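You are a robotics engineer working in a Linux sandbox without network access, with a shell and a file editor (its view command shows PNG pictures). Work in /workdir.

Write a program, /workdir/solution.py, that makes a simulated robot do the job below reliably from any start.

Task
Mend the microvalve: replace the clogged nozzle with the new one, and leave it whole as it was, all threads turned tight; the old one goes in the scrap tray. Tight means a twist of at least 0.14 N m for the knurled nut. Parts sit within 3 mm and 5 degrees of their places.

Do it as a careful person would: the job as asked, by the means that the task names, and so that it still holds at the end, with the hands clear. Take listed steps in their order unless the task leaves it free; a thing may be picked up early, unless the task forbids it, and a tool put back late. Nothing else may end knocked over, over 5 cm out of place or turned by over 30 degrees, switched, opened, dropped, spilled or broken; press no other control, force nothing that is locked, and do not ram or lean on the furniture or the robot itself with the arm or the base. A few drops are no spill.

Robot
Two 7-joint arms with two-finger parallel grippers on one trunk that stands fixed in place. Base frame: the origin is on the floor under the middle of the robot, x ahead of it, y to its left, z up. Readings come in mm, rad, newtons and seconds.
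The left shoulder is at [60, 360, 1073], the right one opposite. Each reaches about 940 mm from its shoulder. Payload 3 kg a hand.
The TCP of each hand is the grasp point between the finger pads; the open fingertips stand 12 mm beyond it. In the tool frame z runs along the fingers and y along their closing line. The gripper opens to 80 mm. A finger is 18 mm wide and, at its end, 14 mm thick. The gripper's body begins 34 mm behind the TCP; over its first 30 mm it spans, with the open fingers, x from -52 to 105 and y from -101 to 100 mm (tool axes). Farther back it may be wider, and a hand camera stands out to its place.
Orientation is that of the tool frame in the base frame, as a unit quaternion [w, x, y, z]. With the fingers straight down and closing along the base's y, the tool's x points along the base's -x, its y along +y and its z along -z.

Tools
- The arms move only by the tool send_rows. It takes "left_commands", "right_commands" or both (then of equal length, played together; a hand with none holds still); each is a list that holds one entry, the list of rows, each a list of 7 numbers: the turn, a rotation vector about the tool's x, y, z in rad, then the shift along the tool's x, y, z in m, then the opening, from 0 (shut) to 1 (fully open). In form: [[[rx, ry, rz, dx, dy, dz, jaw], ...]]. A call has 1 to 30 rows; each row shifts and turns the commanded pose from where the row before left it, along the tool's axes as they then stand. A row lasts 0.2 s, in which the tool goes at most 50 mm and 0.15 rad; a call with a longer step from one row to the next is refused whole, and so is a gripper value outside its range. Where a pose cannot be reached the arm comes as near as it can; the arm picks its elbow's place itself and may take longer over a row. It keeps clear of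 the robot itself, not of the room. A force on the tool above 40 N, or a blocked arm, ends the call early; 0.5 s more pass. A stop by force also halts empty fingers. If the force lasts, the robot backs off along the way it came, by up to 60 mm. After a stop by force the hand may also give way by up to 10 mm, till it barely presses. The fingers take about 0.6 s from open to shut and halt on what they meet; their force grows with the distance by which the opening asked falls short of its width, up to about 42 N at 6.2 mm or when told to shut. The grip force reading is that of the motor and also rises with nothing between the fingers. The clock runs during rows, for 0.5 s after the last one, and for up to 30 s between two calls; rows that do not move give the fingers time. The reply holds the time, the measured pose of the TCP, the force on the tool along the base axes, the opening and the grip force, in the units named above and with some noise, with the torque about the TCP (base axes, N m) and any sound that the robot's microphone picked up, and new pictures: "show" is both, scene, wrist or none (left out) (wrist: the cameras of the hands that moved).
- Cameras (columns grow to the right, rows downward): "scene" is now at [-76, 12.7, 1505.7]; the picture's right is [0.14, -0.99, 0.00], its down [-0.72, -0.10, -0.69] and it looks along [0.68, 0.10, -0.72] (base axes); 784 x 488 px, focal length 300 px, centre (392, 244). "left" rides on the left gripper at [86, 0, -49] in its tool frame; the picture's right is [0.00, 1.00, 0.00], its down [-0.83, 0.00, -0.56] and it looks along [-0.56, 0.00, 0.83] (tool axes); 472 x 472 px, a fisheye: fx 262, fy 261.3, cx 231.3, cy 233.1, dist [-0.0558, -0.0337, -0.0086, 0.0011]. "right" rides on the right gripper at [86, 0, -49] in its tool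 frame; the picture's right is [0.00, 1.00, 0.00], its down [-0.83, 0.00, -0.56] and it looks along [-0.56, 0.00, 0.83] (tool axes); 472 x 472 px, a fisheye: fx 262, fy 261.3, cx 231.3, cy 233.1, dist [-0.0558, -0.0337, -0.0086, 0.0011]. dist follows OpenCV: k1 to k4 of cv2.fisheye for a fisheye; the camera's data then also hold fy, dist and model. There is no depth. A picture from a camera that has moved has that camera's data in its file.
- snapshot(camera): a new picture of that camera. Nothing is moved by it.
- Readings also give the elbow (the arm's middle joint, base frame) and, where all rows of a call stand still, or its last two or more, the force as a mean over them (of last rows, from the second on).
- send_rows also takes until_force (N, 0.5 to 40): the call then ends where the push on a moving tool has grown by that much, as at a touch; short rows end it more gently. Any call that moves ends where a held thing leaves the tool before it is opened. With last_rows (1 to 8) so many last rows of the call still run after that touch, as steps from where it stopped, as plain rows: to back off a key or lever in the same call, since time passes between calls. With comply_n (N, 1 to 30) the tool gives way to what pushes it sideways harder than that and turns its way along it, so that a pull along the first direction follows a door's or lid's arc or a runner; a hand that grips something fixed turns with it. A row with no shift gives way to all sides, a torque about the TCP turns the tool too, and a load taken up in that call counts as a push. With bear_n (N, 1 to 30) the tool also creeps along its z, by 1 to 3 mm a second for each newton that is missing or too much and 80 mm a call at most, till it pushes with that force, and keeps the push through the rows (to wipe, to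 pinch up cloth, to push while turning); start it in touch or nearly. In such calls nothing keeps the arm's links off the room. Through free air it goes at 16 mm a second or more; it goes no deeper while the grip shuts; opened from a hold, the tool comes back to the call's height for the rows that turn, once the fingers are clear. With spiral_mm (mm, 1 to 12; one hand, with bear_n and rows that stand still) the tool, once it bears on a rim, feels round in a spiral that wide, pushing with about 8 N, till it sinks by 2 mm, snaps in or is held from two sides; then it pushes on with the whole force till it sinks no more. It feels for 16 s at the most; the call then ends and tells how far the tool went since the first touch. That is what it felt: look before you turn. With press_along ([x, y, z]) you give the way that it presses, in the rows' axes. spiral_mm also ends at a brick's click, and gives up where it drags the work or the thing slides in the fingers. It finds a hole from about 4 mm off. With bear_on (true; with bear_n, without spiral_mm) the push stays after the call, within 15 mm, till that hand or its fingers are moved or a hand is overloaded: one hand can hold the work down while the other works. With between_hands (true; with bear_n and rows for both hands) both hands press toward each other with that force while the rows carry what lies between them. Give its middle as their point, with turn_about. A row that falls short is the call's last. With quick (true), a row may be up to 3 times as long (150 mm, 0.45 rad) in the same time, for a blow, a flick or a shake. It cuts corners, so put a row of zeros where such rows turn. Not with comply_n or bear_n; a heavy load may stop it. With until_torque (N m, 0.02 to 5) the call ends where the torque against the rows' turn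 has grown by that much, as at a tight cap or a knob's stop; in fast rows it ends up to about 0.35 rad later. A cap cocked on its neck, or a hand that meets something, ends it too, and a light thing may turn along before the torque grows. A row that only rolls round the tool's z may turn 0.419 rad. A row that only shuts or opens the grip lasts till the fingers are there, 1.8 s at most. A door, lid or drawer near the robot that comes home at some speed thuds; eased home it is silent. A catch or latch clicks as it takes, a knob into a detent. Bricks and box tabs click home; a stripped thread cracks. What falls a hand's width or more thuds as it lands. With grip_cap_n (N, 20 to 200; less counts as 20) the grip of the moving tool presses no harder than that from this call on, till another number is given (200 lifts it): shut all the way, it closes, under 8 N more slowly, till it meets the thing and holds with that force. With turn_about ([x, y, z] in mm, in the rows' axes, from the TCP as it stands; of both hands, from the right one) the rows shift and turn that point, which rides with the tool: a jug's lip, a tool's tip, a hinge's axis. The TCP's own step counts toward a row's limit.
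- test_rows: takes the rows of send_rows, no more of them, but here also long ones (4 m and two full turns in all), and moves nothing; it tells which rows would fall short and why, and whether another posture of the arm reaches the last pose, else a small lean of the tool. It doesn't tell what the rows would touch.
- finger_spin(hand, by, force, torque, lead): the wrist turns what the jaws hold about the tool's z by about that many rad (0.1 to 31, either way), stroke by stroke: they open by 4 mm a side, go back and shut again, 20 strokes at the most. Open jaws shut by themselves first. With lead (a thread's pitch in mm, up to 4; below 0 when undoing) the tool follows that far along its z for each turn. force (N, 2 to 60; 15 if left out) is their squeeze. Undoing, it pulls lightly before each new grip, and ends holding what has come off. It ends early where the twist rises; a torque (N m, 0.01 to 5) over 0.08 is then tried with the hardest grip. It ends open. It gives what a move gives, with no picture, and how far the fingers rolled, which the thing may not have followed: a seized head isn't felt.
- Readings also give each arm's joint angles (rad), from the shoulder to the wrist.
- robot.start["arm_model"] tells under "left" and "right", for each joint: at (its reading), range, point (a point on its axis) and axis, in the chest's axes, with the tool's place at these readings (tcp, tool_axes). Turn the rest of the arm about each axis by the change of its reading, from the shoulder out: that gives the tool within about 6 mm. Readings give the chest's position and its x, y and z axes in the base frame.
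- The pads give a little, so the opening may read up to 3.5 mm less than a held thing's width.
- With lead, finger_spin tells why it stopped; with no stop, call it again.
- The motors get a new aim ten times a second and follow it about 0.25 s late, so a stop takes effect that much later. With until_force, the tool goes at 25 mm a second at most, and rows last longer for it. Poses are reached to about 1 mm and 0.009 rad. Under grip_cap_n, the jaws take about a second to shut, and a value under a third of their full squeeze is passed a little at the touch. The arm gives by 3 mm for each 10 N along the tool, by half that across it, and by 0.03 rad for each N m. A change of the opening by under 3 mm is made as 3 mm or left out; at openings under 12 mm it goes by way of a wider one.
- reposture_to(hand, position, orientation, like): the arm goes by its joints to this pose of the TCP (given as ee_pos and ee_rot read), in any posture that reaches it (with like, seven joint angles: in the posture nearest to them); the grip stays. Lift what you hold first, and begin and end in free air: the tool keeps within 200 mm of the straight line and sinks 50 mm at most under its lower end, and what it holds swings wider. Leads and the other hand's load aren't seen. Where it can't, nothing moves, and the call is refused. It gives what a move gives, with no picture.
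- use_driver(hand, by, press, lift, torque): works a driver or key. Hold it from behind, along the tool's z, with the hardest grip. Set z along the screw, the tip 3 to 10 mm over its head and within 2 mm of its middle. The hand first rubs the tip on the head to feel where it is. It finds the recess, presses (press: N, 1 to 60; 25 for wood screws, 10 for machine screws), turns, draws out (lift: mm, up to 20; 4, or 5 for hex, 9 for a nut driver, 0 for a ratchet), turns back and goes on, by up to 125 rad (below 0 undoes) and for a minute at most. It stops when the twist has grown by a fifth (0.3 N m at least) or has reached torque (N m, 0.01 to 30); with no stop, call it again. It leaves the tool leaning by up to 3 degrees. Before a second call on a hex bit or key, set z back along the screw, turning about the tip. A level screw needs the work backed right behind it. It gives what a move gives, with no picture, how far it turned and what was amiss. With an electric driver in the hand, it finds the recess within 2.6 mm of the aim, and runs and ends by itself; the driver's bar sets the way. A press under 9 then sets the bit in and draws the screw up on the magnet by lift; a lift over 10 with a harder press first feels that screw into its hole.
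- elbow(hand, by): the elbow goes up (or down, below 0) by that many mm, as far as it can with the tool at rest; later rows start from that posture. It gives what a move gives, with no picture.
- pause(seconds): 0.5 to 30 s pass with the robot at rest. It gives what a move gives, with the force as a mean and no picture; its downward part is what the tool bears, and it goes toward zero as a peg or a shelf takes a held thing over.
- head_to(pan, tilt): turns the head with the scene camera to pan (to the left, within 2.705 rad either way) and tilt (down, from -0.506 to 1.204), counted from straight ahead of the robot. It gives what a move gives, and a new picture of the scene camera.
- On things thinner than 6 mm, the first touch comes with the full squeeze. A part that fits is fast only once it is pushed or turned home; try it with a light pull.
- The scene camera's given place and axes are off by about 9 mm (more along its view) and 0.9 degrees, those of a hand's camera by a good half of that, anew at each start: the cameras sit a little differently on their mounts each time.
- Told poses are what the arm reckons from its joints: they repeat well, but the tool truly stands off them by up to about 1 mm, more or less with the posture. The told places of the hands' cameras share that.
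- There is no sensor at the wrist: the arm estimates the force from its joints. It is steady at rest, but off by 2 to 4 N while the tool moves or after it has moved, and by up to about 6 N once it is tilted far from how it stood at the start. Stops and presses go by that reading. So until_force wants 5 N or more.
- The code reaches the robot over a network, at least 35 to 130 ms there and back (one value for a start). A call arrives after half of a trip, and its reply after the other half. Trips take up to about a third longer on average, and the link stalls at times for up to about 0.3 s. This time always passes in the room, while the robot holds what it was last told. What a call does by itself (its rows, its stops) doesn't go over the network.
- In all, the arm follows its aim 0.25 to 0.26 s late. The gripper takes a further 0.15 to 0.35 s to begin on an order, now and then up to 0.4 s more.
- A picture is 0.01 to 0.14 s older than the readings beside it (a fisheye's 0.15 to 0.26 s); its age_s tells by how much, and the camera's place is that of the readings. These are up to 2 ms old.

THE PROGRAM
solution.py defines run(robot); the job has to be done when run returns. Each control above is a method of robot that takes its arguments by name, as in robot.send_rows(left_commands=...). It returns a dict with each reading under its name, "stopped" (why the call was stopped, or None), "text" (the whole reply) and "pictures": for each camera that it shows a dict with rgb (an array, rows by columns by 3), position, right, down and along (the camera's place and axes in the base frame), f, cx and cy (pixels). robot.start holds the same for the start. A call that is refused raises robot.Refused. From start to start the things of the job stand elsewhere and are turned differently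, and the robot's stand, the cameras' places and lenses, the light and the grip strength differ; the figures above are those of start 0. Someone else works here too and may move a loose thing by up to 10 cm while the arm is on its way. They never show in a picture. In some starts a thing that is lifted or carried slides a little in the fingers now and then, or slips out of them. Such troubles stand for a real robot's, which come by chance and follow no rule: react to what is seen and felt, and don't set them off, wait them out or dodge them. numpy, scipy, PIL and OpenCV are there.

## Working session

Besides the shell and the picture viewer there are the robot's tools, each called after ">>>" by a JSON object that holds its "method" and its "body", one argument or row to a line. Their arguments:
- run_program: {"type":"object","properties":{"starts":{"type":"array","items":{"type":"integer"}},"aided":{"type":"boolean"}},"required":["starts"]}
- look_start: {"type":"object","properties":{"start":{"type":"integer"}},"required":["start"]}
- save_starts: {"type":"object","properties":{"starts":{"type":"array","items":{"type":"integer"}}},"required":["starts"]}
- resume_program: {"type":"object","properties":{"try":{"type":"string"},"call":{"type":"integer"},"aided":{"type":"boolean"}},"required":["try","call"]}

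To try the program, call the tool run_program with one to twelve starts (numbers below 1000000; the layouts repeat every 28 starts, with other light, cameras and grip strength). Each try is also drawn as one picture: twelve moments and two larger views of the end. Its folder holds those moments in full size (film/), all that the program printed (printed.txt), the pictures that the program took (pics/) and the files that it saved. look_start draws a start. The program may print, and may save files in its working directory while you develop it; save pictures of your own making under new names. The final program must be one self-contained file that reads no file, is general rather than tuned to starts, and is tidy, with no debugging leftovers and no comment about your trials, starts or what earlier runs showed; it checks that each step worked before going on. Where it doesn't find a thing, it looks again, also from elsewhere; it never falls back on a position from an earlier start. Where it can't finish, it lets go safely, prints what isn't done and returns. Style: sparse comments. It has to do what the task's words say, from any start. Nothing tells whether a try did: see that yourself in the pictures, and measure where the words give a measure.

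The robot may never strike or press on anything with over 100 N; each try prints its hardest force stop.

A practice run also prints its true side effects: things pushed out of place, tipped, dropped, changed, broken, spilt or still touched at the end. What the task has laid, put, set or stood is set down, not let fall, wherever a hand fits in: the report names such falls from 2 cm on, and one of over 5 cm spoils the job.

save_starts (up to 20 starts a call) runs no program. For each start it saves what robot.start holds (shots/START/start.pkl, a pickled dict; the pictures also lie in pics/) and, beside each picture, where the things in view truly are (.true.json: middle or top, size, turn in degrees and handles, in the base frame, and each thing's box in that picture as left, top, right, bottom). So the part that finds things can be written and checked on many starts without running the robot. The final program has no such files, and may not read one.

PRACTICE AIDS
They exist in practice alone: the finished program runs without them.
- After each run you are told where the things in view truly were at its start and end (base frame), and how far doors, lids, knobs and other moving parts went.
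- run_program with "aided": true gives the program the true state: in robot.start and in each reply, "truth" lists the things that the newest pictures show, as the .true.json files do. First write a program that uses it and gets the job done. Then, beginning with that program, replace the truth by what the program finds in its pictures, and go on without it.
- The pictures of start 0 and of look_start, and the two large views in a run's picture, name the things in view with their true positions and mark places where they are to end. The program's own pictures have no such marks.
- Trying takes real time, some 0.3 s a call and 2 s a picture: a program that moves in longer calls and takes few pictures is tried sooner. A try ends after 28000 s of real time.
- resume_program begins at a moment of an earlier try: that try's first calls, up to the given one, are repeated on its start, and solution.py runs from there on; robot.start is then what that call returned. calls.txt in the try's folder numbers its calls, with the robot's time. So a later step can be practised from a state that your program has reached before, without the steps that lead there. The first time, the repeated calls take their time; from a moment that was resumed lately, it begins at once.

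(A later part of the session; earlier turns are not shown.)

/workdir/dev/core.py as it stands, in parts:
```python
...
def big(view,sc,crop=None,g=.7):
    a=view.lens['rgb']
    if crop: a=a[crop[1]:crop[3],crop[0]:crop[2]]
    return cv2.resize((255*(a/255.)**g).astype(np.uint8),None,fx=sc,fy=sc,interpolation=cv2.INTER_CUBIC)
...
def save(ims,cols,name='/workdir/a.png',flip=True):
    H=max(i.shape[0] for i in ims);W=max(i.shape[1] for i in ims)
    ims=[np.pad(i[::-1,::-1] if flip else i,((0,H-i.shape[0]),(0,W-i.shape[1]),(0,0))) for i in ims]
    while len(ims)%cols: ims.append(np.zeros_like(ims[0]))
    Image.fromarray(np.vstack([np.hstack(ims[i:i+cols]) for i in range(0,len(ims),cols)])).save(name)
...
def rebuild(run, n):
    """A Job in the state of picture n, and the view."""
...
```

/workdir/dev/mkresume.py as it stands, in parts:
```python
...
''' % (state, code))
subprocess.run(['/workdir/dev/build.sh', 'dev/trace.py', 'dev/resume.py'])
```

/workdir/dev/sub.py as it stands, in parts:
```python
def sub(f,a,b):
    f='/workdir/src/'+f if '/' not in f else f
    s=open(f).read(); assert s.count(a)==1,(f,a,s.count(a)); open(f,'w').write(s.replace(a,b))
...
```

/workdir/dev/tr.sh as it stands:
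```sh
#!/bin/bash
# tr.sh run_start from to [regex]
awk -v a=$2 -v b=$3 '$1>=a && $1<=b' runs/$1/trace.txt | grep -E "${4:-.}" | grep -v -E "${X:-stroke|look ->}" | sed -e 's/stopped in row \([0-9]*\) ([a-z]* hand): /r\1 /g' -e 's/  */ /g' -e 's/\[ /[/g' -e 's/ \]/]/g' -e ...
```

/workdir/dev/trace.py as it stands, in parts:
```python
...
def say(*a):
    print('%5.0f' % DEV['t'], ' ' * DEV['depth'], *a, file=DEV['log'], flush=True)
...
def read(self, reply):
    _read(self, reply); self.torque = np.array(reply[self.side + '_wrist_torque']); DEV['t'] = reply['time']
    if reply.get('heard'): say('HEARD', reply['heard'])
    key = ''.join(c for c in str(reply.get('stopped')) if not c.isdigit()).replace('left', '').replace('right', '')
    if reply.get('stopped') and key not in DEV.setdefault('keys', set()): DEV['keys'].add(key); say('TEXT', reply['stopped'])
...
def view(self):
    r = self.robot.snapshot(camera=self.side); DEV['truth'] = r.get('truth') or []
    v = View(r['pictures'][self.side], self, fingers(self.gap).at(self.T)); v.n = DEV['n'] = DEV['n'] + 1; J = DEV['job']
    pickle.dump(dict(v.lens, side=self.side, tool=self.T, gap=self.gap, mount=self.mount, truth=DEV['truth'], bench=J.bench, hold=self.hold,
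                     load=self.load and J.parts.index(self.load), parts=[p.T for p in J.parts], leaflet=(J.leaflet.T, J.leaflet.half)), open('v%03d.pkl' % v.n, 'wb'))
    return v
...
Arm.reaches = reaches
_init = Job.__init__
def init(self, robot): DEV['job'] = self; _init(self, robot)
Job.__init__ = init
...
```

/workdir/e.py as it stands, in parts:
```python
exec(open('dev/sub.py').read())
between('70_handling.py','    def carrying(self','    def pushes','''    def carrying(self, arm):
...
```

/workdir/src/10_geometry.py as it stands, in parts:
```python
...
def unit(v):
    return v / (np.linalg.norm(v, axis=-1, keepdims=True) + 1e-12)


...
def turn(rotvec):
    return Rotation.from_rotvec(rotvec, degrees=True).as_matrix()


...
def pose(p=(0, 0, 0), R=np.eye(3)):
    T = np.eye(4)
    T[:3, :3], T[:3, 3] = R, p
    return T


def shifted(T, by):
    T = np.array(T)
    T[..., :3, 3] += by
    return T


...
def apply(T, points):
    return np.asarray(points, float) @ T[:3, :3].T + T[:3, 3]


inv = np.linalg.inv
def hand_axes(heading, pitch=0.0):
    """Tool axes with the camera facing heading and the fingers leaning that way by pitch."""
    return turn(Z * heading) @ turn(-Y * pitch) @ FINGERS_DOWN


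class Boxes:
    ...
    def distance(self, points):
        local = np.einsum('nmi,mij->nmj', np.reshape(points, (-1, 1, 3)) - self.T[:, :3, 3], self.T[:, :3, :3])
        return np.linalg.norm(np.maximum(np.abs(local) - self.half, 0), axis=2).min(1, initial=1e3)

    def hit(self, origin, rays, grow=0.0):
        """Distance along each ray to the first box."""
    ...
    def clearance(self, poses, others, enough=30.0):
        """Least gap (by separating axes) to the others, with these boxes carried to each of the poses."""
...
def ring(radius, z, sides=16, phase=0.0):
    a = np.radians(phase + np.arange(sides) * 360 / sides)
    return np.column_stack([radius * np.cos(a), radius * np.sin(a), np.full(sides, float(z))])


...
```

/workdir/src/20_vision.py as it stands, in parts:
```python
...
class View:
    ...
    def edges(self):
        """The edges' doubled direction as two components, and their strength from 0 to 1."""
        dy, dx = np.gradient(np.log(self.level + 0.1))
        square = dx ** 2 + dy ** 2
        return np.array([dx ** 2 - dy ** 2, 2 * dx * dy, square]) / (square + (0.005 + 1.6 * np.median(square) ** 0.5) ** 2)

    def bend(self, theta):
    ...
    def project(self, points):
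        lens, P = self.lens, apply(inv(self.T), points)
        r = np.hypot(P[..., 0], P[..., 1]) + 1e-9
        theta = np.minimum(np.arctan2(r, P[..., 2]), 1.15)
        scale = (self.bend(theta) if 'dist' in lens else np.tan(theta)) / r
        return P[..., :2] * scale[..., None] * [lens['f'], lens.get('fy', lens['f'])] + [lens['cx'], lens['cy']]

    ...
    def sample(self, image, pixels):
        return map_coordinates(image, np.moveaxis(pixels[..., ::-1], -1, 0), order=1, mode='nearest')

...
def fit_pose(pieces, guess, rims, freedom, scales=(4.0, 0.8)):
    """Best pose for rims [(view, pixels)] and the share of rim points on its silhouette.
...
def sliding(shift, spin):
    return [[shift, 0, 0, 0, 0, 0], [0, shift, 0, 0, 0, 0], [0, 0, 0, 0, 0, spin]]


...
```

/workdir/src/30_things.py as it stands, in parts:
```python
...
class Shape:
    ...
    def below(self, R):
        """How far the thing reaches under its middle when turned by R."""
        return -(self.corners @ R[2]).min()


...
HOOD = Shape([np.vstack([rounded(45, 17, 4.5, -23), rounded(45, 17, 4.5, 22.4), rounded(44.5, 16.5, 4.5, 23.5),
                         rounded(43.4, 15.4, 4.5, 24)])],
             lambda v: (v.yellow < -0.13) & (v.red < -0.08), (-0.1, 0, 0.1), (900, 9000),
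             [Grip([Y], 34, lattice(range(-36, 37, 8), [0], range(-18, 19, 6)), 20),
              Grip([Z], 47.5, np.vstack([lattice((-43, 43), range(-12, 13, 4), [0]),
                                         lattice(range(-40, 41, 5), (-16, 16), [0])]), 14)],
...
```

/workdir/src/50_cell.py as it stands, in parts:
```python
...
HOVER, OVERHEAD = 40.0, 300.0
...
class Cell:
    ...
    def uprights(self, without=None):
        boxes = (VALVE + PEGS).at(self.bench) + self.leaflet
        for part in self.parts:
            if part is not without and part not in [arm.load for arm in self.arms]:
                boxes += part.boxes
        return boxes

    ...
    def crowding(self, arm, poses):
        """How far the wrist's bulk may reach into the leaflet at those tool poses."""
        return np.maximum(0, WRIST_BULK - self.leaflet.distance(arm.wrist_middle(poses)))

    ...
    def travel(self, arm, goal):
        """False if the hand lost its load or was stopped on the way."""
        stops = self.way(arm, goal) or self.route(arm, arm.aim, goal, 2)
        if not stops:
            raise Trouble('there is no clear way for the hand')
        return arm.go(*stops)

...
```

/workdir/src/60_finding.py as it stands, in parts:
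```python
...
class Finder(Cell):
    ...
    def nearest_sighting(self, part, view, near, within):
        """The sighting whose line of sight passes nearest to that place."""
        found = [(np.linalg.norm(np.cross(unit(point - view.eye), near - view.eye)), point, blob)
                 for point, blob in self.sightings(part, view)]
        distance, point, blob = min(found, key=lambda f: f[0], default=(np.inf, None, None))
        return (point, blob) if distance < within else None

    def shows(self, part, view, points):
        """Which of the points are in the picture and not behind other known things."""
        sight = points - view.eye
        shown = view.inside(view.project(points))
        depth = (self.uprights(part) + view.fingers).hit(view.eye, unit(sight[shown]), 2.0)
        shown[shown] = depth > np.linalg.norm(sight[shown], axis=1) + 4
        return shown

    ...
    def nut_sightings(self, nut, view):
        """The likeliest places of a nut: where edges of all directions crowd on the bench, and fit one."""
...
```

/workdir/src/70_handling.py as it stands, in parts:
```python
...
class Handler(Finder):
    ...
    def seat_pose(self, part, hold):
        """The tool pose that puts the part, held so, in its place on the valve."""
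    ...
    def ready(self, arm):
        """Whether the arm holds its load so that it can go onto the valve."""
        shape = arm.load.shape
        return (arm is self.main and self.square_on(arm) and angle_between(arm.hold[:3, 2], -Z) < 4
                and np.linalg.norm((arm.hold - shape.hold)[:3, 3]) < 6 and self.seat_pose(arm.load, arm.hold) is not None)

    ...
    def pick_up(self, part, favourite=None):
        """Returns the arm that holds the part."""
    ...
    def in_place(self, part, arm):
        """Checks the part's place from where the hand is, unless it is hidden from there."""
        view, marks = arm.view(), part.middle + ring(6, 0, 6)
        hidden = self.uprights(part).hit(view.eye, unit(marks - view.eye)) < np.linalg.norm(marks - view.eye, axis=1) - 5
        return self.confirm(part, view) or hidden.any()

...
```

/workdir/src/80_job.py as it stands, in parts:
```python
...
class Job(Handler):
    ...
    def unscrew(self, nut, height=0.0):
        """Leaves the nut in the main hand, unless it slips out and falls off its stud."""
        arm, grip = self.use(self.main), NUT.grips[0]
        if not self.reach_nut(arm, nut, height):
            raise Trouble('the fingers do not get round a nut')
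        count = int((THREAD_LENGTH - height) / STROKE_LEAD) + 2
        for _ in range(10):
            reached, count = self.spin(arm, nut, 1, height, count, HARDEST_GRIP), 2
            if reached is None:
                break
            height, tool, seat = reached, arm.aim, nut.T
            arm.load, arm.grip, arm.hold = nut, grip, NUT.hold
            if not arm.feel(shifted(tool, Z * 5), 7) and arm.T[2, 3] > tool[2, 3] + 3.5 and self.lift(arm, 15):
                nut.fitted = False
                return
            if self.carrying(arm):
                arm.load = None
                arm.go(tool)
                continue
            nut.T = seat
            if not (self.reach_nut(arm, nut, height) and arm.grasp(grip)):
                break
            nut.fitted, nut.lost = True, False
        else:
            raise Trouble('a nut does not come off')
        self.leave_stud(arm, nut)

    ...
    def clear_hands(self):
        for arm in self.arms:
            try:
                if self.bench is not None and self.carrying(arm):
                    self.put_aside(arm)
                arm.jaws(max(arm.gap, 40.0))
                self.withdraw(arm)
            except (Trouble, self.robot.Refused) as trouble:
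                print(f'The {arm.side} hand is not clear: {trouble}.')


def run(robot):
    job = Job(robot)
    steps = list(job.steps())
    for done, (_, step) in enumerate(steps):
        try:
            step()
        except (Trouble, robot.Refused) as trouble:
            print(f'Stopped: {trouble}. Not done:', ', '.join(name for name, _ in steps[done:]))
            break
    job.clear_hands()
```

```bash
cd /workdir && grep -n '.\{121,\}' src/*.py | cut -c1-175; python3 - <<'E'
import ast,re,collections
src=''.join(open('/workdir/src/'+f).read() for f in sorted(__import__('os').listdir('/workdir/src')) if f.endswith('.py'))
t=ast.parse(src)
names=set()
for n in ast.walk(t):
    if isinstance(n,(ast.FunctionDef,ast.ClassDef)): names.add(n.name)
    if isinstance(n,ast.Name) and isinstance(n.ctx,ast.Store): names.add(n.id)
    if isinstance(n,ast.Attribute) and isinstance(n.ctx,ast.Store): names.add(n.attr)
    if isinstance(n,ast.arg): names.add(n.arg)
    if isinstance(n,ast.alias): names.add((n.asname or n.name))
print([n for n in names if len(re.findall(r'\b'+re.escape(n)+r'\b',src))<2])
# unused locals
for f in ast.walk(t):
    if isinstance(f,ast.FunctionDef):
        st={n.id for n in ast.walk(f) if isinstance(n,ast.Name) and isinstance(n.ctx,ast.Store)}|{a.arg for a in f.args.args}
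        ld={n.id for n in ast.walk(f) if isinstance(n,ast.Name) and isinstance(n.ctx,ast.Load)}
        u=st-ld-{'_','self'}
        if u: print(f.name,u)
E
```

```text
src/20_vision.py:31:        return np.array([dx ** 2 - dy ** 2, 2 * dx * dy, square]) / (square + (0.005 + 1.6 * np.median(square) ** 0.5) ** 2)
src/30_things.py:32:    Each of its rests is the side that is up, the lean from which it settles there, and the regrips needed to stand it up.
src/30_things.py:78:PLATE = Shape([np.vstack([rounded(39.5, 12, 1, z) for z in (-4.5, 4.5)])], lambda v: v.red > 0.3, (3, -3, 0), (400, 2800),
src/30_things.py:96:    lines = np.vstack([shank(low, high) + s * r * side for r, low, high in ((10.1, -2, 6), (6, -6, -4)) for s in (-1, 1)])
src/30_things.py:112:            bore, face = (view.sample(view.level, view.project(apply(T, ring(r, 7 * np.sign(facing))))) for r in (1.5, 4.8))
src/60_finding.py:88:                    fits = [fit_pose(HOOD.pieces, pose(point, turn(Z * yaw)), rims, sliding(30, 40) + [[0, 0, 20, 0, 0, 0]])
src/60_finding.py:238:        pixels, shown = view.project(grid), self.shows(nut, view, grid) & (np.linalg.norm(grid - view.eye, axis=1) < 380)
src/60_finding.py:261:                fits.append(fit_pose(shape.pieces, pose([*point[:2], floor + shape.below(R)], R), rims, sliding(20, 40)))
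src/60_finding.py:267:            free, better = max((fit_pose(shape.pieces, pose(point, start[:3, :3]), rims, np.diag([10, 10, 10, 40, 40, 40]))
src/60_finding.py:295:        seen = [(view, *s) for view in views for s in [self.nearest_sighting(part, view, near, shape.radius + 50)] if s][-2:]
src/70_handling.py:93:                    gaps = np.array([hand.clearance(shifted(tools[keep], Z * z), obstacles, 7) for z in (0, 5, 18, HOVER)])
src/70_handling.py:109:        tools = np.array([self.bench @ part.seat @ pose(R=turn(Z * a)) @ inv(hold) for a in range(0, 360, shape.symmetry)])
src/70_handling.py:122:                and np.linalg.norm((arm.hold - shape.hold)[:3, 3]) < 6 and self.seat_pose(arm.load, arm.hold) is not None)
src/70_handling.py:186:                costs = 30 * (1 + starts[:, 2, 2]) - gaps - min(uprights.distance(goal)[0], 110) + self.crowding(arm, starts)
src/70_handling.py:237:        hidden = self.uprights(part).hit(view.eye, unit(marks - view.eye)) < np.linalg.norm(marks - view.eye, axis=1) - 5
src/80_job.py:49:        back = [pose(arm.aim[:3, 3], hand_axes(h)) for h in np.linspace(now, start, 2 + int(abs(now - start) / 21.5))[1:]]
src/80_job.py:190:            if self.ready(arm) and self.travel(arm, shifted(self.seat_pose(part, arm.hold), Z * (part.shape.entry + 18))):
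['__add__']
```

```bash
cd /workdir && cp -r src /tmp/src_before_tidy && python3 - <<'E'
exec(open('dev/sub.py').read())
sub('20_vision.py', '''        square = dx ** 2 + dy ** 2
        return np.array([dx ** 2 - dy ** 2, 2 * dx * dy, square]) / (square + (0.005 + 1.6 * np.median(square) ** 0.5) ** 2)
''', '''        power = dx ** 2 + dy ** 2
        noise = (0.005 + 1.6 * np.median(power) ** 0.5) ** 2
        return np.array([dx ** 2 - dy ** 2, 2 * dx * dy, power]) / (power + noise)
''')
sub('30_things.py', '''    Each of its rests is the side that is up, the lean from which it settles there, and the regrips needed to stand it up.
    It is fitted with the first grip, the fingertips a rise above its underside, and goes in from entry above its seat.
''', '''    A rest is the side that is up, the lean from which it settles there, and the regrips needed to stand it up.
    It is fitted with the first grip, the fingertips a rise above its underside, from an entry above its seat.
''')
sub('30_things.py', '''for z in (-4.5, 4.5)])], lambda v: v.red > 0.3, (3, -3, 0), (400, 2800),
''', '''for z in (-4.5, 4.5)])],
              lambda v: v.red > 0.3, (3, -3, 0), (400, 2800),
''')
sub('30_things.py', '''s * r * side for r, low, high in ((10.1, -2, 6), (6, -6, -4)) for s in (-1, 1)])
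''', '''s * r * side
                       for r, low, high in ((10.1, -2, 6), (6, -6, -4)) for s in (-1, 1)])
''')
sub('30_things.py', '''            bore, face = (view.sample(view.level, view.project(apply(T, ring(r, 7 * np.sign(facing))))) for r in (1.5, 4.8))
''', '''            circles = (apply(T, ring(r, 7 * np.sign(facing))) for r in (1.5, 4.8))
            bore, face = (view.sample(view.level, view.project(circle)) for circle in circles)
''')
sub('60_finding.py', '''                    fits = [fit_pose(HOOD.pieces, pose(point, turn(Z * yaw)), rims, sliding(30, 40) + [[0, 0, 20, 0, 0, 0]])
                            for yaw in range(0, 180, 45)]
''', '''                    freedom = sliding(30, 40) + [[0, 0, 20, 0, 0, 0]]
                    fits = [fit_pose(HOOD.pieces, pose(point, turn(Z * a)), rims, freedom) for a in range(0, 180, 45)]
''')
sub('60_finding.py', '''        pixels, shown = view.project(grid), self.shows(nut, view, grid) & (np.linalg.norm(grid - view.eye, axis=1) < 380)
''', '''        pixels = view.project(grid)
        shown = self.shows(nut, view, grid) & (np.linalg.norm(grid - view.eye, axis=1) < 380)
''')
sub('60_finding.py', '''                fits.append(fit_pose(shape.pieces, pose([*point[:2], floor + shape.below(R)], R), rims, sliding(20, 40)))
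''', '''                guess = pose([*point[:2], floor + shape.below(R)], R)
                fits.append(fit_pose(shape.pieces, guess, rims, sliding(20, 40)))
''')
sub('60_finding.py', '''            free, better = max((fit_pose(shape.pieces, pose(point, start[:3, :3]), rims, np.diag([10, 10, 10, 40, 40, 40]))
                                for start, _ in fits[:8]), key=lambda f: f[1])
''', '''            freedom = np.diag([10, 10, 10, 40, 40, 40])
            free, better = max((fit_pose(shape.pieces, pose(point, start[:3, :3]), rims, freedom)
                                for start, _ in fits[:8]), key=lambda f: f[1])
''')
sub('60_finding.py', '''        seen = [(view, *s) for view in views for s in [self.nearest_sighting(part, view, near, shape.radius + 50)] if s][-2:]
''', '''        sightings = [self.nearest_sighting(part, view, near, shape.radius + 50) for view in views]
        seen = [(view, *sighting) for view, sighting in zip(views, sightings) if sighting][-2:]
''')
sub('70_handling.py', '''                    gaps = np.array([hand.clearance(shifted(tools[keep], Z * z), obstacles, 7) for z in (0, 5, 18, HOVER)])
''', '''                    gaps = np.array([hand.clearance(shifted(tools[keep], Z * z), obstacles, 7)
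                                     for z in (0, 5, 18, HOVER)])
''')
sub('70_handling.py', '''        tools = np.array([self.bench @ part.seat @ pose(R=turn(Z * a)) @ inv(hold) for a in range(0, 360, shape.symmetry)])
''', '''        seat = self.bench @ part.seat
        tools = np.array([seat @ pose(R=turn(Z * a)) @ inv(hold) for a in range(0, 360, shape.symmetry)])
''')
sub('70_handling.py', '''< 6 and self.seat_pose(arm.load, arm.hold) is not None)
''', '''< 6
                and self.seat_pose(arm.load, arm.hold) is not None)
''')
sub('70_handling.py', '''                costs = 30 * (1 + starts[:, 2, 2]) - gaps - min(uprights.distance(goal)[0], 110) + self.crowding(arm, starts)
''', '''                costs = 30 * (1 + starts[:, 2, 2]) + self.crowding(arm, starts)
                costs -= gaps + min(uprights.distance(goal)[0], 110)
''')
sub('70_handling.py', '''        view, marks = arm.view(), part.middle + ring(6, 0, 6)
        hidden = self.uprights(part).hit(view.eye, unit(marks - view.eye)) < np.linalg.norm(marks - view.eye, axis=1) - 5
''', '''        view = arm.view()
        sight = part.middle + ring(6, 0, 6) - view.eye
        hidden = self.uprights(part).hit(view.eye, unit(sight)) < np.linalg.norm(sight, axis=1) - 5
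''')
sub('80_job.py', '''        back = [pose(arm.aim[:3, 3], hand_axes(h)) for h in np.linspace(now, start, 2 + int(abs(now - start) / 21.5))[1:]]
''', '''        headings = np.linspace(now, start, 2 + int(abs(now - start) / 21.5))[1:]
        back = [pose(arm.aim[:3, 3], hand_axes(h)) for h in headings]
''')
sub('80_job.py', '''        for _ in range(10):
            arm = self.pick_up(part)
            if self.ready(arm) and self.travel(arm, shifted(self.seat_pose(part, arm.hold), Z * (part.shape.entry + 18))):
''', '''        rise = Z * (part.shape.entry + 18)
        for _ in range(10):
            arm = self.pick_up(part)
            if self.ready(arm) and self.travel(arm, shifted(self.seat_pose(part, arm.hold), rise)):
''')
sub('80_job.py', '''            except (Trouble, self.robot.Refused) as trouble:
                print(f'The {arm.side}''', '''            except Exception as trouble:
                print(f'The {arm.side}''')
sub('80_job.py', '''        except (Trouble, robot.Refused) as trouble:
            print(f'Stopped''', '''        except Exception as trouble:
            print(f'Stopped''')
sub('dev/trace.py', '''_init = Job.__init__
''', '''_steps = Job.steps
def steps(self):
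    def logged(f):
        def g():
            try: f()
            except Exception: say('NOTE', traceback.format_exc()); raise
        return g
    return [(n, logged(f)) for n, f in _steps(self)]
Job.steps = steps
_init = Job.__init__
''')
E
grep -c '.\{121,\}' src/*.py; dev/build.sh dev/trace.py
```

```text
src/10_geometry.py:0
src/20_vision.py:0
src/30_things.py:0
src/40_arm.py:0
src/50_cell.py:0
src/60_finding.py:0
src/70_handling.py:0
src/80_job.py:0
1971 solution.py
```

>>> {"method": "run_program", "body": {
  "starts": [421,422,423,424,425,429,431,432,437,440,441,446],
  "aided": true
}}

```text
start 421: the program ran to its end; ended at 878 s after 372 calls; force stops 0; side effects: none; picture: runs/044_start421/film.png
truly, at the start (base frame, mm): nozzle middle [580.0, -13.0, 728.0], turned 165.0 degrees; nozzle hood middle [660.0, 9.0, 802.0], turned -45.0 degrees; scrap top [656.0, -159.0, 724.0], turned 111.0 degrees; leaflet middle [736.0, 216.0, 853.0], turned -45.0 degrees; scrap tray middle [656.0, -159.0, 731.0], turned 111.0 degrees
truly, at the end (base frame, mm): nozzle middle [660.0, 9.0, 800.0], turned -105.0 degrees; nozzle hood middle [660.0, 9.0, 802.0], turned -45.0 degrees; clogged nozzle middle [658.0, -162.0, 738.0], turned -60.0 degrees; scrap top [656.0, -159.0, 724.0], turned 111.0 degrees
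truly, parts that move: door lever turns from 0 (shut) to 40 (open) degrees: -0 at the start, -0 to -0 on the way, -0 at the end
real 964 s, 30 pictures

start 422: the program ran to its end; ended at 990 s after 452 calls; force stops 0; side effects: none; picture: runs/044_start422/film.png
truly, at the start (base frame, mm): nozzle middle [671.0, 99.0, 728.0], turned -103.0 degrees; nozzle hood middle [624.0, 45.0, 802.0], turned -45.0 degrees; scrap top [593.0, -126.0, 724.0], turned -8.0 degrees; scrap tray middle [593.0, -126.0, 731.0], turned -8.0 degrees; leaflet middle [830.0, 124.0, 853.0], turned -47.0 degrees
truly, at the end (base frame, mm): nozzle middle [624.0, 45.0, 800.0], turned 134.0 degrees; nozzle hood middle [624.0, 45.0, 802.0], turned -45.0 degrees; clogged nozzle middle [593.0, -126.0, 738.0], turned -60.0 degrees; scrap top [593.0, -126.0, 724.0], turned -8.0 degrees; door lever middle [573.0, 801.0, 1021.0], turned to -0.0 degrees (shut 0.0, open 40.0)
truly, parts that move: door lever turns from 0 (shut) to 40 (open) degrees: -0 at the start, -0 to -0 on the way, -0 at the end
real 1091 s, 41 pictures

start 423: the program ran to its end; ended at 845 s after 356 calls; force stops 0; side effects: none; picture: runs/044_start423/film.png
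truly, at the start (base frame, mm): nozzle middle [812.0, 137.0, 734.0], turned -149.0 degrees; nozzle hood middle [660.0, 151.0, 802.0], turned -45.0 degrees; scrap top [644.0, -12.0, 724.0], turned 12.0 degrees; scrap tray middle [644.0, -12.0, 731.0], turned 12.0 degrees; leaflet middle [800.0, 370.0, 853.0], turned -55.0 degrees
truly, at the end (base frame, mm): nozzle hood middle [660.0, 151.0, 802.0], turned -45.0 degrees; clogged nozzle middle [645.0, -13.0, 738.0], turned -60.0 degrees; scrap top [644.0, -12.0, 724.0], turned 12.0 degrees
real 922 s, 32 pictures

start 424: the program ran to its end; ended at 879 s after 367 calls; force stops 0; side effects: none; picture: runs/044_start424/film.png
truly, at the start (base frame, mm): nozzle middle [504.0, 57.0, 737.0], turned -12.0 degrees; nozzle hood middle [624.0, 45.0, 802.0], turned -45.0 degrees; scrap top [689.0, -137.0, 724.0], turned -69.0 degrees; scrap tray middle [689.0, -137.0, 731.0], turned -69.0 degrees; leaflet middle [854.0, 140.0, 853.0], turned -44.0 degrees
truly, at the end (base frame, mm): nozzle middle [624.0, 45.0, 800.0], turned 15.0 degrees; nozzle hood middle [624.0, 45.0, 802.0], turned -45.0 degrees; clogged nozzle middle [690.0, -138.0, 738.0], turned -60.0 degrees; scrap top [689.0, -137.0, 724.0], turned -69.0 degrees; door lever middle [573.0, 801.0, 1021.0], turned to -0.0 degrees (shut 0.0, open 40.0)
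truly, parts that move: door lever turns from 0 (shut) to 40 (open) degrees: -0 at the start, -0 to -0 on the way, -0 at the end
real 998 s, 33 pictures

start 425: the program ran to its end; ended at 921 s after 391 calls; force stops 2, the hardest at 40 N; side effects: none; picture: runs/044_start425/film.png
truly, at the start (base frame, mm): nozzle middle [574.0, -402.0, 734.0], turned -37.0 degrees; nozzle hood middle [473.0, -310.0, 802.0], turned -90.0 degrees; scrap top [355.0, -475.0, 724.0], turned 20.0 degrees; scrap tray middle [355.0, -475.0, 731.0], turned 20.0 degrees
truly, at the end (base frame, mm): nozzle middle [473.0, -310.0, 800.0], turned -31.0 degrees; nozzle hood middle [473.0, -310.0, 802.0], turned -90.0 degrees; clogged nozzle middle [355.0, -476.0, 738.0], turned -120.0 degrees; scrap top [355.0, -475.0, 724.0], turned 20.0 degrees; scrap tray middle [355.0, -475.0, 731.0], turned 20.0 degrees
real 1038 s, 34 pictures

start 429: the program ran to its end; ended at 825 s after 411 calls; force stops 0; side effects: none; picture: runs/044_start429/film.png
truly, at the start (base frame, mm): nozzle middle [859.0, -46.0, 734.0], turned 27.0 degrees; nozzle hood middle [660.0, 9.0, 802.0], turned -45.0 degrees; scrap top [680.0, -170.0, 724.0], turned -168.0 degrees; leaflet middle [776.0, 251.0, 853.0], turned -31.0 degrees; scrap tray middle [680.0, -170.0, 731.0], turned -168.0 degrees
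truly, at the end (base frame, mm): nozzle middle [859.0, -46.0, 734.0], turned 27.0 degrees; heater plate middle [660.0, 9.0, 800.0], turned -45.0 degrees; nozzle hood middle [535.0, -101.0, 744.0], turned -38.0 degrees; knurled nut middle [744.0, -260.0, 727.0], turned 70.0 degrees; clogged nozzle middle [660.0, 9.0, 800.0], turned -45.0 degrees; scrap top [680.0, -170.0, 724.0], turned -168.0 degrees
truly, parts that move: door lever turns from 0 (shut) to 40 (open) degrees: -0 at the start, -0 to -0 on the way, -0 at the end
Stopped: the nut was not found. Not done: take the second nut off, take the heater plate off, scrap the clogged nozzle, seat the new nozzle, put the heater plate back, screw the second nut on tight, screw the first nut on tight, snap the hood on, check the scrap tray
real 830 s, 103 pictures

start 431: the program ran to its end; ended at 879 s after 364 calls; force stops 0; side effects: none; picture: runs/044_start431/film.png
truly, at the start (base frame, mm): nozzle middle [614.0, 147.0, 734.0], turned -167.0 degrees; nozzle hood middle [660.0, 80.0, 802.0], turned -45.0 degrees; scrap top [654.0, -65.0, 724.0], turned -23.0 degrees; scrap tray middle [654.0, -65.0, 731.0], turned -23.0 degrees; leaflet middle [873.0, 215.0, 853.0], turned -48.0 degrees
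truly, at the end (base frame, mm): nozzle middle [660.0, 80.0, 800.0], turned -165.0 degrees; nozzle hood middle [660.0, 80.0, 802.0], turned -45.0 degrees; clogged nozzle middle [656.0, -65.0, 738.0], turned -75.0 degrees; scrap top [654.0, -65.0, 724.0], turned -23.0 degrees
real 980 s, 32 pictures

start 432: the program ran to its end; ended at 814 s after 334 calls; force stops 0; side effects: none; picture: runs/044_start432/film.png
truly, at the start (base frame, mm): nozzle middle [679.0, 234.0, 734.0], turned 129.0 degrees; nozzle hood middle [624.0, 186.0, 802.0], turned -45.0 degrees; scrap top [598.0, 16.0, 724.0], turned 177.0 degrees; scrap tray middle [598.0, 16.0, 731.0], turned 177.0 degrees
truly, at the end (base frame, mm): nozzle hood middle [624.0, 186.0, 802.0], turned -45.0 degrees; clogged nozzle middle [600.0, 17.0, 738.0], turned -60.0 degrees; scrap top [598.0, 16.0, 724.0], turned 177.0 degrees
real 917 s, 29 pictures

start 437: the program ran to its end; ended at 836 s after 346 calls; force stops 0; side effects: none; picture: runs/044_start437/film.png
truly, at the start (base frame, mm): nozzle middle [397.0, 42.0, 734.0], turned 84.0 degrees; nozzle hood middle [473.0, 90.0, 802.0], turned -90.0 degrees; scrap top [385.0, -96.0, 724.0], turned -68.0 degrees; scrap tray middle [385.0, -96.0, 731.0], turned -68.0 degrees; leaflet middle [725.0, -14.0, 853.0], turned -102.0 degrees
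truly, at the end (base frame, mm): nozzle hood middle [473.0, 90.0, 802.0], turned -90.0 degrees; clogged nozzle middle [384.0, -97.0, 738.0], turned -103.0 degrees; scrap top [385.0, -96.0, 724.0], turned -68.0 degrees
real 939 s, 28 pictures

start 440: the program ran to its end; ended at 1093 s after 483 calls; force stops 0; side effects: none; picture: runs/044_start440/film.png
truly, at the start (base frame, mm): nozzle middle [466.0, 121.0, 728.0], turned -165.0 degrees; nozzle hood middle [523.0, 40.0, 802.0], turned -90.0 degrees; scrap top [389.0, -117.0, 724.0], turned -69.0 degrees; leaflet middle [723.0, 2.0, 853.0], turned -97.0 degrees; scrap tray middle [389.0, -117.0, 731.0], turned -69.0 degrees
truly, at the end (base frame, mm): nozzle middle [523.0, 40.0, 800.0], turned -91.0 degrees; nozzle hood middle [523.0, 40.0, 802.0], turned -90.0 degrees; clogged nozzle middle [389.0, -117.0, 738.0], turned -91.0 degrees; scrap top [389.0, -117.0, 724.0], turned -69.0 degrees
real 1206 s, 47 pictures

start 441: the program ran to its end; ended at 1212 s after 572 calls; force stops 0; side effects: none; picture: runs/044_start441/film.png
truly, at the start (base frame, mm): nozzle middle [679.0, 73.0, 730.0], turned -119.0 degrees; nozzle hood middle [766.0, 45.0, 802.0], turned -45.0 degrees; scrap top [830.0, -150.0, 724.0], turned -29.0 degrees; scrap tray middle [830.0, -150.0, 731.0], turned -29.0 degrees
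truly, at the end (base frame, mm): heater plate middle [766.0, 45.0, 800.0], turned -46.0 degrees; nozzle hood middle [766.0, 45.0, 802.0], turned -45.0 degrees; knurled nut middle [745.0, 66.0, 812.0], turned 158.0 degrees; clogged nozzle middle [836.0, -150.0, 738.0], turned -117.0 degrees; scrap top [830.0, -150.0, 724.0], turned -29.0 degrees
real 1254 s, 57 pictures

start 446: the program ran to its end; ended at 909 s after 394 calls; force stops 0; side effects: none; picture: runs/044_start446/film.png
truly, at the start (base frame, mm): nozzle middle [667.0, 114.0, 742.0], turned 29.0 degrees; nozzle hood middle [695.0, 45.0, 802.0], turned -45.0 degrees; scrap top [598.0, -37.0, 724.0], turned -39.0 degrees; scrap tray middle [598.0, -37.0, 731.0], turned -39.0 degrees; leaflet middle [864.0, 248.0, 853.0], turned -65.0 degrees
truly, at the end (base frame, mm): nozzle middle [695.0, 45.0, 800.0], turned 75.0 degrees; nozzle hood middle [695.0, 45.0, 802.0], turned -45.0 degrees; clogged nozzle middle [599.0, -37.0, 738.0], turned -45.0 degrees; scrap top [598.0, -37.0, 724.0], turned -39.0 degrees
real 1001 s, 38 pictures
```

```bash
cd /workdir; N=60 W=170 dev/tr.sh 044_start429 270 900 | grep -v "measure nut.*(0,None)" | head -45
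```

```text
 321 feel <[29.9 0.1 111.8] h-128 p-0> 7 -> False <[30.1 0.2 111.3] h-128 p0> j49 gap19.9 
 322 > put_aside R
 322 choose_grasp -> (0.1,R,<[-110. -170. 15.5] h120 p0> open34 grip20 hold[0. 0. 8.5]) 
 322 > set_down R <[-110. -170. 15.5] h-135 p-0>
 325 HEARD thud
 325 TEXT r6 the held thing left the tool; the commanded pose is now the measured one
 325 STOP <[-56.3 -105.2 126.9] h-133 p-0> j56 gap0.0 r6 the held thing left thud
 326 > locate nut
 340 measure nut (v9,v10,v11) [-81.4 -1.5 9.8] -> (0.1,<[-81.6 -1.2 9.8] y-15 t50@-15>) m0.13 err[31.9 156.4 -0.2] dyaw-24 tt90
 346 measure nut (v9,v10,v11,v12) [-81.4 -1.5 9.8] -> (0.1,<[-79.2 3.4 10.3] y-99 t90@81>) m0.08 err[36.9 157.9 0.2] dyaw12 tt90
 397 measure nut (v20,v21,v22) [225.6 -137.9 9.8] -> (0.1,<[233.6 -130.1 9.8] y-23 t50@-23>) m0.07 err[-11.6 11.3 2.8] dyaw-18 tt0
 402 confirm scrap tray v23 -> True <[144.5 -110.8 11.] y57 t0@57> err[3.1 -2. -0.] dyaw-0 tt0
 420 measure nut (v24,v25,v26) [-64. 24.4 15.] -> (0.2,<[-52.4 24. 18.3] y117 t90@117>) m0.19 err[70.4 153.6 8.2] dyaw-12 tt90
 433 measure nut (v27,v28,v29) [-116.2 42.8 15.8] -> (0.1,<[-111.1 44.7 15.8] y85 t50@85>) m0.11
 438 confirm scrap tray v30 -> True <[141.5 -111.6 11.] y57 t0@57> err[0.4 -0.5 -0.] dyaw-0 tt0
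 473 measure nut (v34,v35,v36) [-104.4 48.8 7.] -> (0.1,<[-116.3 51. 7.] h-139 p-0>) m0.13 err[44.3 217.9 -3.] dyaw-28 tt90
 478 confirm scrap tray v37 -> True <[145.8 -112.3 11.] y58 t0@58> err[3. -4.1 -0.] dyaw1 tt0
 494 measure nut (v38,v39,v40) [-55.1 -177.7 9.8] -> (0.1,<[-46.2 -173.6 10.3] y-179 t90@-179>) m0.13 err[-240.1 178.6 3.2] dyaw6 tt0
 508 measure nut (v41,v42,v43) [-11.7 -190.4 10.3] -> (0.0,<[-16.4 -179.3 10.3] y-167 t90@13>) m0.04
 512 confirm scrap tray v44 -> False <[145.8 -112.3 11.] y58 t0@58> err[3. -4.1 -0.] dyaw1 tt0
 526 measure nut (v45,v46,v47) [-58.8 -213.7 10.3] -> (0.0,<[-57.4 -227.8 10.3] y-103 t90@77>) m0.03
 540 measure nut (v48,v49,v50) [-235.2 -107.7 13.] -> (0.1,<[-238. -111.9 13.] y33 t0@0>) m0.09
 545 confirm scrap tray v51 -> True <[143.5 -114.5 11.] y58 t0@58> err[-0.2 -3.9 -0.] dyaw0 tt0
 560 measure nut (v52,v53,v54) [-106.8 -109.7 9.8] -> (0.1,<[-115.9 -116.5 9.8] y1 t50@1>) m0.15
 565 confirm scrap tray v55 -> True <[143. -113.1 11.] y56 t0@56> err[0.4 -2.6 -0.] dyaw-1 tt0
 580 measure nut (v56,v57,v58) [48.7 41.9 17.8] -> (0.2,<[61.6 37.8 7.] y45 t0@0>) m0.17 err[-14.3 251.6 0.] dyaw-10 tt0
 595 measure nut (v59,v60,v61) [-62.2 32.2 9.8] -> (0.1,<[-53.4 34.5 17.8] y173 t50@173>) m0.13 err[77.1 161.6 7.8] dyaw-16 tt90
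 599 confirm scrap tray v62 -> False <[143. -113.1 11.] y56 t0@56> err[0.4 -2.6 -0.] dyaw-1 tt0
 618 measure nut (v63,v64,v65) [-63.2 -39.5 18.3] -> (0.1,<[-59.6 -30. 17.8] y-95 t50@-95>) m0.12 err[27. 120.5 7.8] dyaw16 tt90
 630 measure nut (v66,v67,v68) [42.7 -37.9 18.3] -> (0.1,<[55.9 -38.9 17.8] y-7 t50@-7>) m0.13 err[-72.6 201.5 10.8] dyaw-2 tt0
 635 confirm scrap tray v69 -> False <[143. -113.1 11.] y56 t0@56> err[0.4 -2.6 -0.] dyaw-1 tt0
 651 measure nut (v70,v71,v72) [-64. -20.9 17.8] -> (0.1,<[-61.8 -10.2 17.8] y-23 t50@-23>) m0.08 err[39.6 136. 7.8] dyaw28 tt90
 667 measure nut (v73,v74,v75) [-108. -90.9 16.3] -> (0.1,<[-110.9 -103.4 15.8] y-91 t50@-91>) m0.11 err[-61.2 104.9 5.8] dyaw20 tt90
 673 confirm scrap tray v76 -> True <[140.4 -112.6 11.] y57 t0@57> err[-1.1 -0.5 -0.] dyaw-0 tt0
 688 measure nut (v77,v78,v79) [137.5 23.7 15.8] -> (0.2,<[118.3 24.1 16.3] y-175 t90@5>) m0.16 err[191.1 32.8 6.2] dyaw-4 tt90
```

```bash
cd /workdir && grep -h TEXT runs/044_start*/trace.txt | sed -e 's/^ *[0-9]* *//' -e 's/[0-9.]\+/N/g' -e 's/left hand/H/; s/right hand/H/' | cut -c1-260 | sort | uniq -c; grep -n -E "TEXT|STOP|BEAR" runs/044_start425/trace.txt | cut -c1-260
```

```text
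      1 TEXT stopped in row N (H): it sank and bears again, or is held from two sides; the commanded pose is now the measured one
     12 TEXT stopped in row N (H): the force on the tool changed by as much as was asked; the commanded pose now lies on the row's line, as far along as the tool got
      1 TEXT stopped in row N (H): the force on the tool passed its limit at N N (the readings are from after the stop); the commanded pose is now the measured one
      4 TEXT stopped in row N (H): the held thing left the tool; the commanded pose is now the measured one
     11 TEXT stopped in row N (H): the torque grew by the amount asked; the commanded pose is now the measured one
15:   42  TEXT stopped in row 4 (right hand): the force on the tool changed by as much as was asked; the commanded pose now lies on the row's line, as far along as the tool got
195:  662   TEXT stopped in row 2 (right hand): the torque grew by the amount asked; the commanded pose is now the measured one
197:  672   TEXT stopped in row 5 (right hand): the force on the tool passed its limit at 40 N (the readings are from after the stop); the commanded pose is now the measured one
```

```bash
cd /workdir && cat dev/core.py; sed -n 185,205p runs/044_start425/trace.txt | cut -c1-200
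```

```text
import glob,pickle,sys
import numpy as np
from PIL import Image
np.set_printoptions(precision=2, suppress=True, linewidth=170)
for _f in sorted(glob.glob("/workdir/src/[1-9]*.py")): exec(compile(open(_f).read(),_f,'exec'))
def load(f): return pickle.load(open(f,'rb'))
class FakeArm:
    def __init__(s): s.mount=np.eye(4)
def draw_boxes(im,view,B,sc,col=(0,255,0),off=(0,0)):
    for T,h in zip(B.T,B.half):
        C=np.array(list(itertools.product([-1,1],repeat=3)))
        for i in range(8):
            for j in range(i):
                if abs(C[i]-C[j]).sum()==2:
                    P=apply(T,np.linspace(C[i]*h,C[j]*h,12)); px=(view.project(P)-off+.5)*sc-.5
                    cv2.polylines(im,[(px*16).astype(np.int32)],False,col,1,cv2.LINE_AA,4)
def big(view,sc,crop=None,g=.7):
    a=view.lens['rgb']
    if crop: a=a[crop[1]:crop[3],crop[0]:crop[2]]
    return cv2.resize((255*(a/255.)**g).astype(np.uint8),None,fx=sc,fy=sc,interpolation=cv2.INTER_CUBIC)
def dots(im,px,sc,col=(255,0,255),off=(0,0)):
    for p in (np.asarray(px)-off+.5)*sc-.5: cv2.circle(im,tuple((p*16).astype(int).tolist()),16,col,-1,cv2.LINE_AA,4)
def save(ims,cols,name='/workdir/a.png',flip=True):
    H=max(i.shape[0] for i in ims);W=max(i.shape[1] for i in ims)
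    ims=[np.pad(i[::-1,::-1] if flip else i,((0,H-i.shape[0]),(0,W-i.shape[1]),(0,0))) for i in ims]
    while len(ims)%cols: ims.append(np.zeros_like(ims[0]))
    Image.fromarray(np.vstack([np.hstack(ims[i:i+cols]) for i in range(0,len(ims),cols)])).save(name)
def lview(run, n):
    d = load('/workdir/runs/%s/v%03d.pkl' % (run, n)); A = FakeArm(); A.mount = d['mount']
    v = View(d, A, fingers(d['gap']).at(d['tool'])); v.d = d
    return v
def silhouette(im, v, shape, T, sc, col=(0,255,0), off=(0,0)):
    for piece in shape.pieces:
        P = apply(T, piece); from scipy.spatial import ConvexHull
        H = ConvexHull(piece); E = np.vstack([np.linspace(P[a], P[b], 12) for s in H.simplices for a, b in ((s[0],s[1]),(s[1],s[2]),(s[0],s[2]))])
        px = (v.project(E) - off + .5) * sc - .5
        cv2.polylines(im, [cv2.convexHull((px * 16).astype(np.int32))], True, col, 1, cv2.LINE_AA, 4)
import re
_start = load('/workdir/shots/0/start.pkl')
class FakeRobot:
    start = _start
    class Refused(Exception): pass
def rebuild(run, n):
    """A Job in the state of picture n, and the view."""
    v = lview(run, n); d = v.d; J = Job(FakeRobot)
    J.bench = d['bench']; J.leaflet = Boxes(*d['leaflet'])
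    for p, T in zip(J.parts, d['parts']):
        p.T = T; p.fitted = p.seat is not None and T is not None and J.bench is not None and np.linalg.norm((J.bench @ p.seat - T)[:3, 3]) < 3
    A = J.main = J.active = J.arms[d['side'] == 'right']; A.mount = d['mount']; A.T = A.aim = d['tool']; A.gap = A.opening = d['gap']; A.hold = d['hold']; A.calibrated = True
    if d['load'] is not None: A.load = J.parts[d['load']]; A.grip = A.load.shape.grips[0]; A.load.fitted = False
    v.arm = A; A.view = lambda: v
    return J, A, v
TRUE = {'new nozzle': 'nozzle', 'hood': 'nozzle hood', 'nut': 'knurled nut'}
def truth_of(v, name, near):
    c = [t for t in v.d['truth'] if t['name'] == TRUE.get(name, name) and 'centre' in t]
    return min(c, key=lambda t: np.linalg.norm(near - np.array(t['centre']))) if c else None
def cases(pattern, runs='02[1-9]_*'):
    for f in sorted(glob.glob('/workdir/runs/%s/trace.txt' % runs)):
        for m in re.finditer(pattern, open(f).read()): yield (f.split('/')[-2],) + m.groups()
  616   stroke -> True <[ 30.3   0.9 101.3] h128 p0> gap20.2 f[ 1.  -1.1 -2.7] tz0.00
  621   stroke -> True <[ 30.4   0.8 101.1] h128 p0> gap19.9 f[ 1.5 -1.4 -2. ] tz0.00
  626   stroke -> True <[ 30.5   0.7 100.7] h128 p0> gap20.2 f[ 0.1  0.5 -1.7] tz-0.04
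  631   stroke -> True <[ 30.    1.2 100.7] h128 p0> gap20.7 f[ 2.7 -0.2 -2.4] tz-0.01
  636   stroke -> True <[ 30.    1.2 100.7] h128 p0> gap20.7 f[ 2.7 -1.  -1.5] tz0.02
  640   stroke -> True <[ 30.5   0.8 100.8] h128 p0> gap19.9 f[ 2.  -2.  -1.6] tz0.30
  645   stroke -> True <[ 30.1   1.1 100.6] h128 p0> gap19.9 f[ 1.   0.9 -1.2] tz0.31
  650   stroke -> True <[ 30.3   1.  100.2] h128 p0> gap19.9 f[ 3.  -0.5 -2.3] tz0.22
  654   stroke -> True <[ 30.3   1.  100.4] h128 p0> gap19.9 f[ 1.3 -1.9 -3. ] tz0.15
  661   grasp grip20 -> True <[ 30.5   0.2 100.2] h-128 p0> j12 gap19.9 f[-4.1 -0.7 -1.4]  
  662   TEXT stopped in row 2 (right hand): the torque grew by the amount asked; the commanded pose is now the measured one
  662   resists R nut -> True <[ 30.6   0.2 100.2] h-128 p0> j12 gap19.9 f[-3.   1.2 -0.8] stopped in row 2 (right hand): the torque grew by  the amount asked; the commanded pose is now the measured o
  672   TEXT stopped in row 5 (right hand): the force on the tool passed its limit at 40 N (the readings are from after the stop); the commanded pose is now the measured one
  672   feel <[ 30.7   0.5 101. ] h-180 p-0> -> True <[ 31.1   0.7 111.5] h180 p-0> j10 gap0.0 f[-0.1 -0.7 -0.8] stopped in row 5 (right hand): the force on the to 
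  673   touch_top R [30.7  0.5 99. ] 89.9 -> 819.3 
  673  > put_on nut
  673   choose_grasp -> (0.0,R,<[249.7 -51.4  15.5] h90 p-0> open34 grip20 hold[0.  0.  8.5]) 
  678   confirm nut v26 -> False <[249.7 -51.4   7. ] y-165 t0@-127> err[-22.6  60.3   0.3] dyaw23 truetilt0
  678   > locate nut
  680    look -> v27 <[249.6 -38.3  65.9] h90 p-0>
  684    look -> v28 <[300.2 -18.3  65.9] h135 p-0>
```

```bash
cd /workdir && cat > /tmp/t1.py <<'E'
exec(open('dev/core.py').read())
run='044_start429'
ims=[]
tr=open('runs/%s/trace.txt'%run).read()
true=None
for n in range(8,104):
    J,A,v=rebuild(run,n)
    c=[t for t in v.d['truth'] if t['name']=='knurled nut' and 'centre' in t and t['tilt']>45]
    if c and true is None: true=np.array(c[0]['centre']); print(n,'true',apply(inv(J.bench),true), c[0], apply(inv(J.bench),J.hood.middle))
for n in [8,9,13,14,15,16,17,18,19,20,23,30,37,44,51,55,62,69,76,80,83,87,90,94,97]:
    J,A,v=rebuild(run,n); nut=J.nuts[1]
    px=v.project(true); d=np.linalg.norm(true-v.eye)
    sh=J.shows(nut,v,true[None]+Z*1)[0]
    s=J.nut_sightings(nut,v) if sh and d<380 else []
    print(n,'eye',apply(inv(J.bench),v.eye).round(),'d%.0f'%d,'shown',sh,[round(np.linalg.norm((p-true)[:2])) for p in s][:8])
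    if sh and len(ims)<8:
        x,y=px.astype(int); x=np.clip(x,50,421); y=np.clip(y,50,421)
        im=big(v,3,(x-50,y-50,x+50,y+50)); cv2.putText(im,str(n),(5,20),0,.7,(255,255,0),2); ims.append(im)
save(ims,4,flip=False)
E
python3 /tmp/t1.py; grep -n "look ->" runs/044_start429/trace.txt | sed -n 5,22p | cut -c1-80
```

```text
9 true [   6.52 -134.27   10.  ] {'name': 'knurled nut', 'centre': [569.0, -91.0, 730.0], 'size': [22.0, 20.0, 14.0], 'yaw': 84.0, 'tilt': 90, 'foot_top_z': [717.0, 744.0]} [ -10.07 -150.16   23.  ]
8 eye [327. -84. 105.] d338 shown False []
9 eye [  19. -103.  115.] d110 shown False []
13 eye [-120. -103.  122.] d172 shown False []
14 eye [ 263. -200.  136.] d293 shown False []
15 eye [ -42. -167.  173.] d173 shown False []
16 eye [-108. -161.  115.] d157 shown False []
17 eye [  59. -100.  119.] d126 shown False []
18 eye [140.  14. 119.] d227 shown False []
19 eye [196. -78. 118.] d226 shown False []
20 eye [ 293. -174.  118.] d308 shown False []
23 eye [-137. -103.  209.] d247 shown False []
30 eye [118. -30. 210.] d252 shown False []
37 eye [-308. -131.  209.] d372 shown False []
44 eye [-58. -23. 210.] d238 shown False []
51 eye [119.  33. 210.] d284 shown False []
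55 eye [-138.   97.  209.] d338 shown False []
62 eye [-233.  -44.  209.] d324 shown False []
69 eye [-82. 160. 209.] d366 shown False []
76 eye [322.  26. 209.] d406 shown False []
80 eye [ -7.  48. 126.] d217 shown False []
83 eye [ 192. -148.  210.] d273 shown False []
87 eye [  52. -147.  137.] d136 shown False []
90 eye [ 114. -249.  209.] d254 shown False []
94 eye [  65. -173.  137.] d145 shown False []
97 eye [ 330. -217.  209.] d389 shown False []
93:  330   look -> v9 <[ -69.9 -105.1   66. ] h-180 p0>
94:  334   look -> v10 <[-91. -11.  68.] h-135 p0>
96:  340   look -> v11 <[-51.7  50.2  87.8] h60 p0>
98:  346   look -> v12 <[-83.7  -1.1  70.2] h-15 p15>
100:  349   look -> v13 <[ -24.7 -126.2   96.8] h-15 p15>
102:  357   look -> v14 <[ 163.7 -175.7  137.8] h165 p30>
104:  364   look -> v15 <[  19.7 -127.5  101.7] h30 p-15>
106:  366   look -> v16 <[-46.4 -96.   65.1] h45 p0>
107:  371   look -> v17 <[134.7 -53.3  69.9] h30 p0>
108:  380   look -> v18 <[119.5 -72.4  69.2] h-105 p-0>
110:  385   look -> v19 <[109.9 -56.1  69.2] h165 p-0>
112:  388   look -> v20 <[ 214.1 -131.4   68. ] h150 p-0>
113:  392   look -> v21 <[ 231.9 -126.4   68.8] h60 p-0>
115:  397   look -> v22 <[ 236.7 -144.8   68.8] h-30 p0>
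117:  402   look -> v23 <[ -48.2 -101.1  159.3] h-0 p0>
119:  406   look -> v24 <[-12.8  53.9  93.1] h30 p-0>
120:  413   look -> v25 <[-77.2  21.   73.6] h-165 p0>
122:  420   look -> v26 <[-79.7  15.3  72.8] h30 p30>Traceback (most recent call last):
  File "/tmp/t1.py", line 19, in <module>
    save(ims,4,flip=False)
    ~~~~^^^^^^^^^^^^^^^^^^
  File "<string>", line 24, in save
ValueError: max() iterable argument is empty
```

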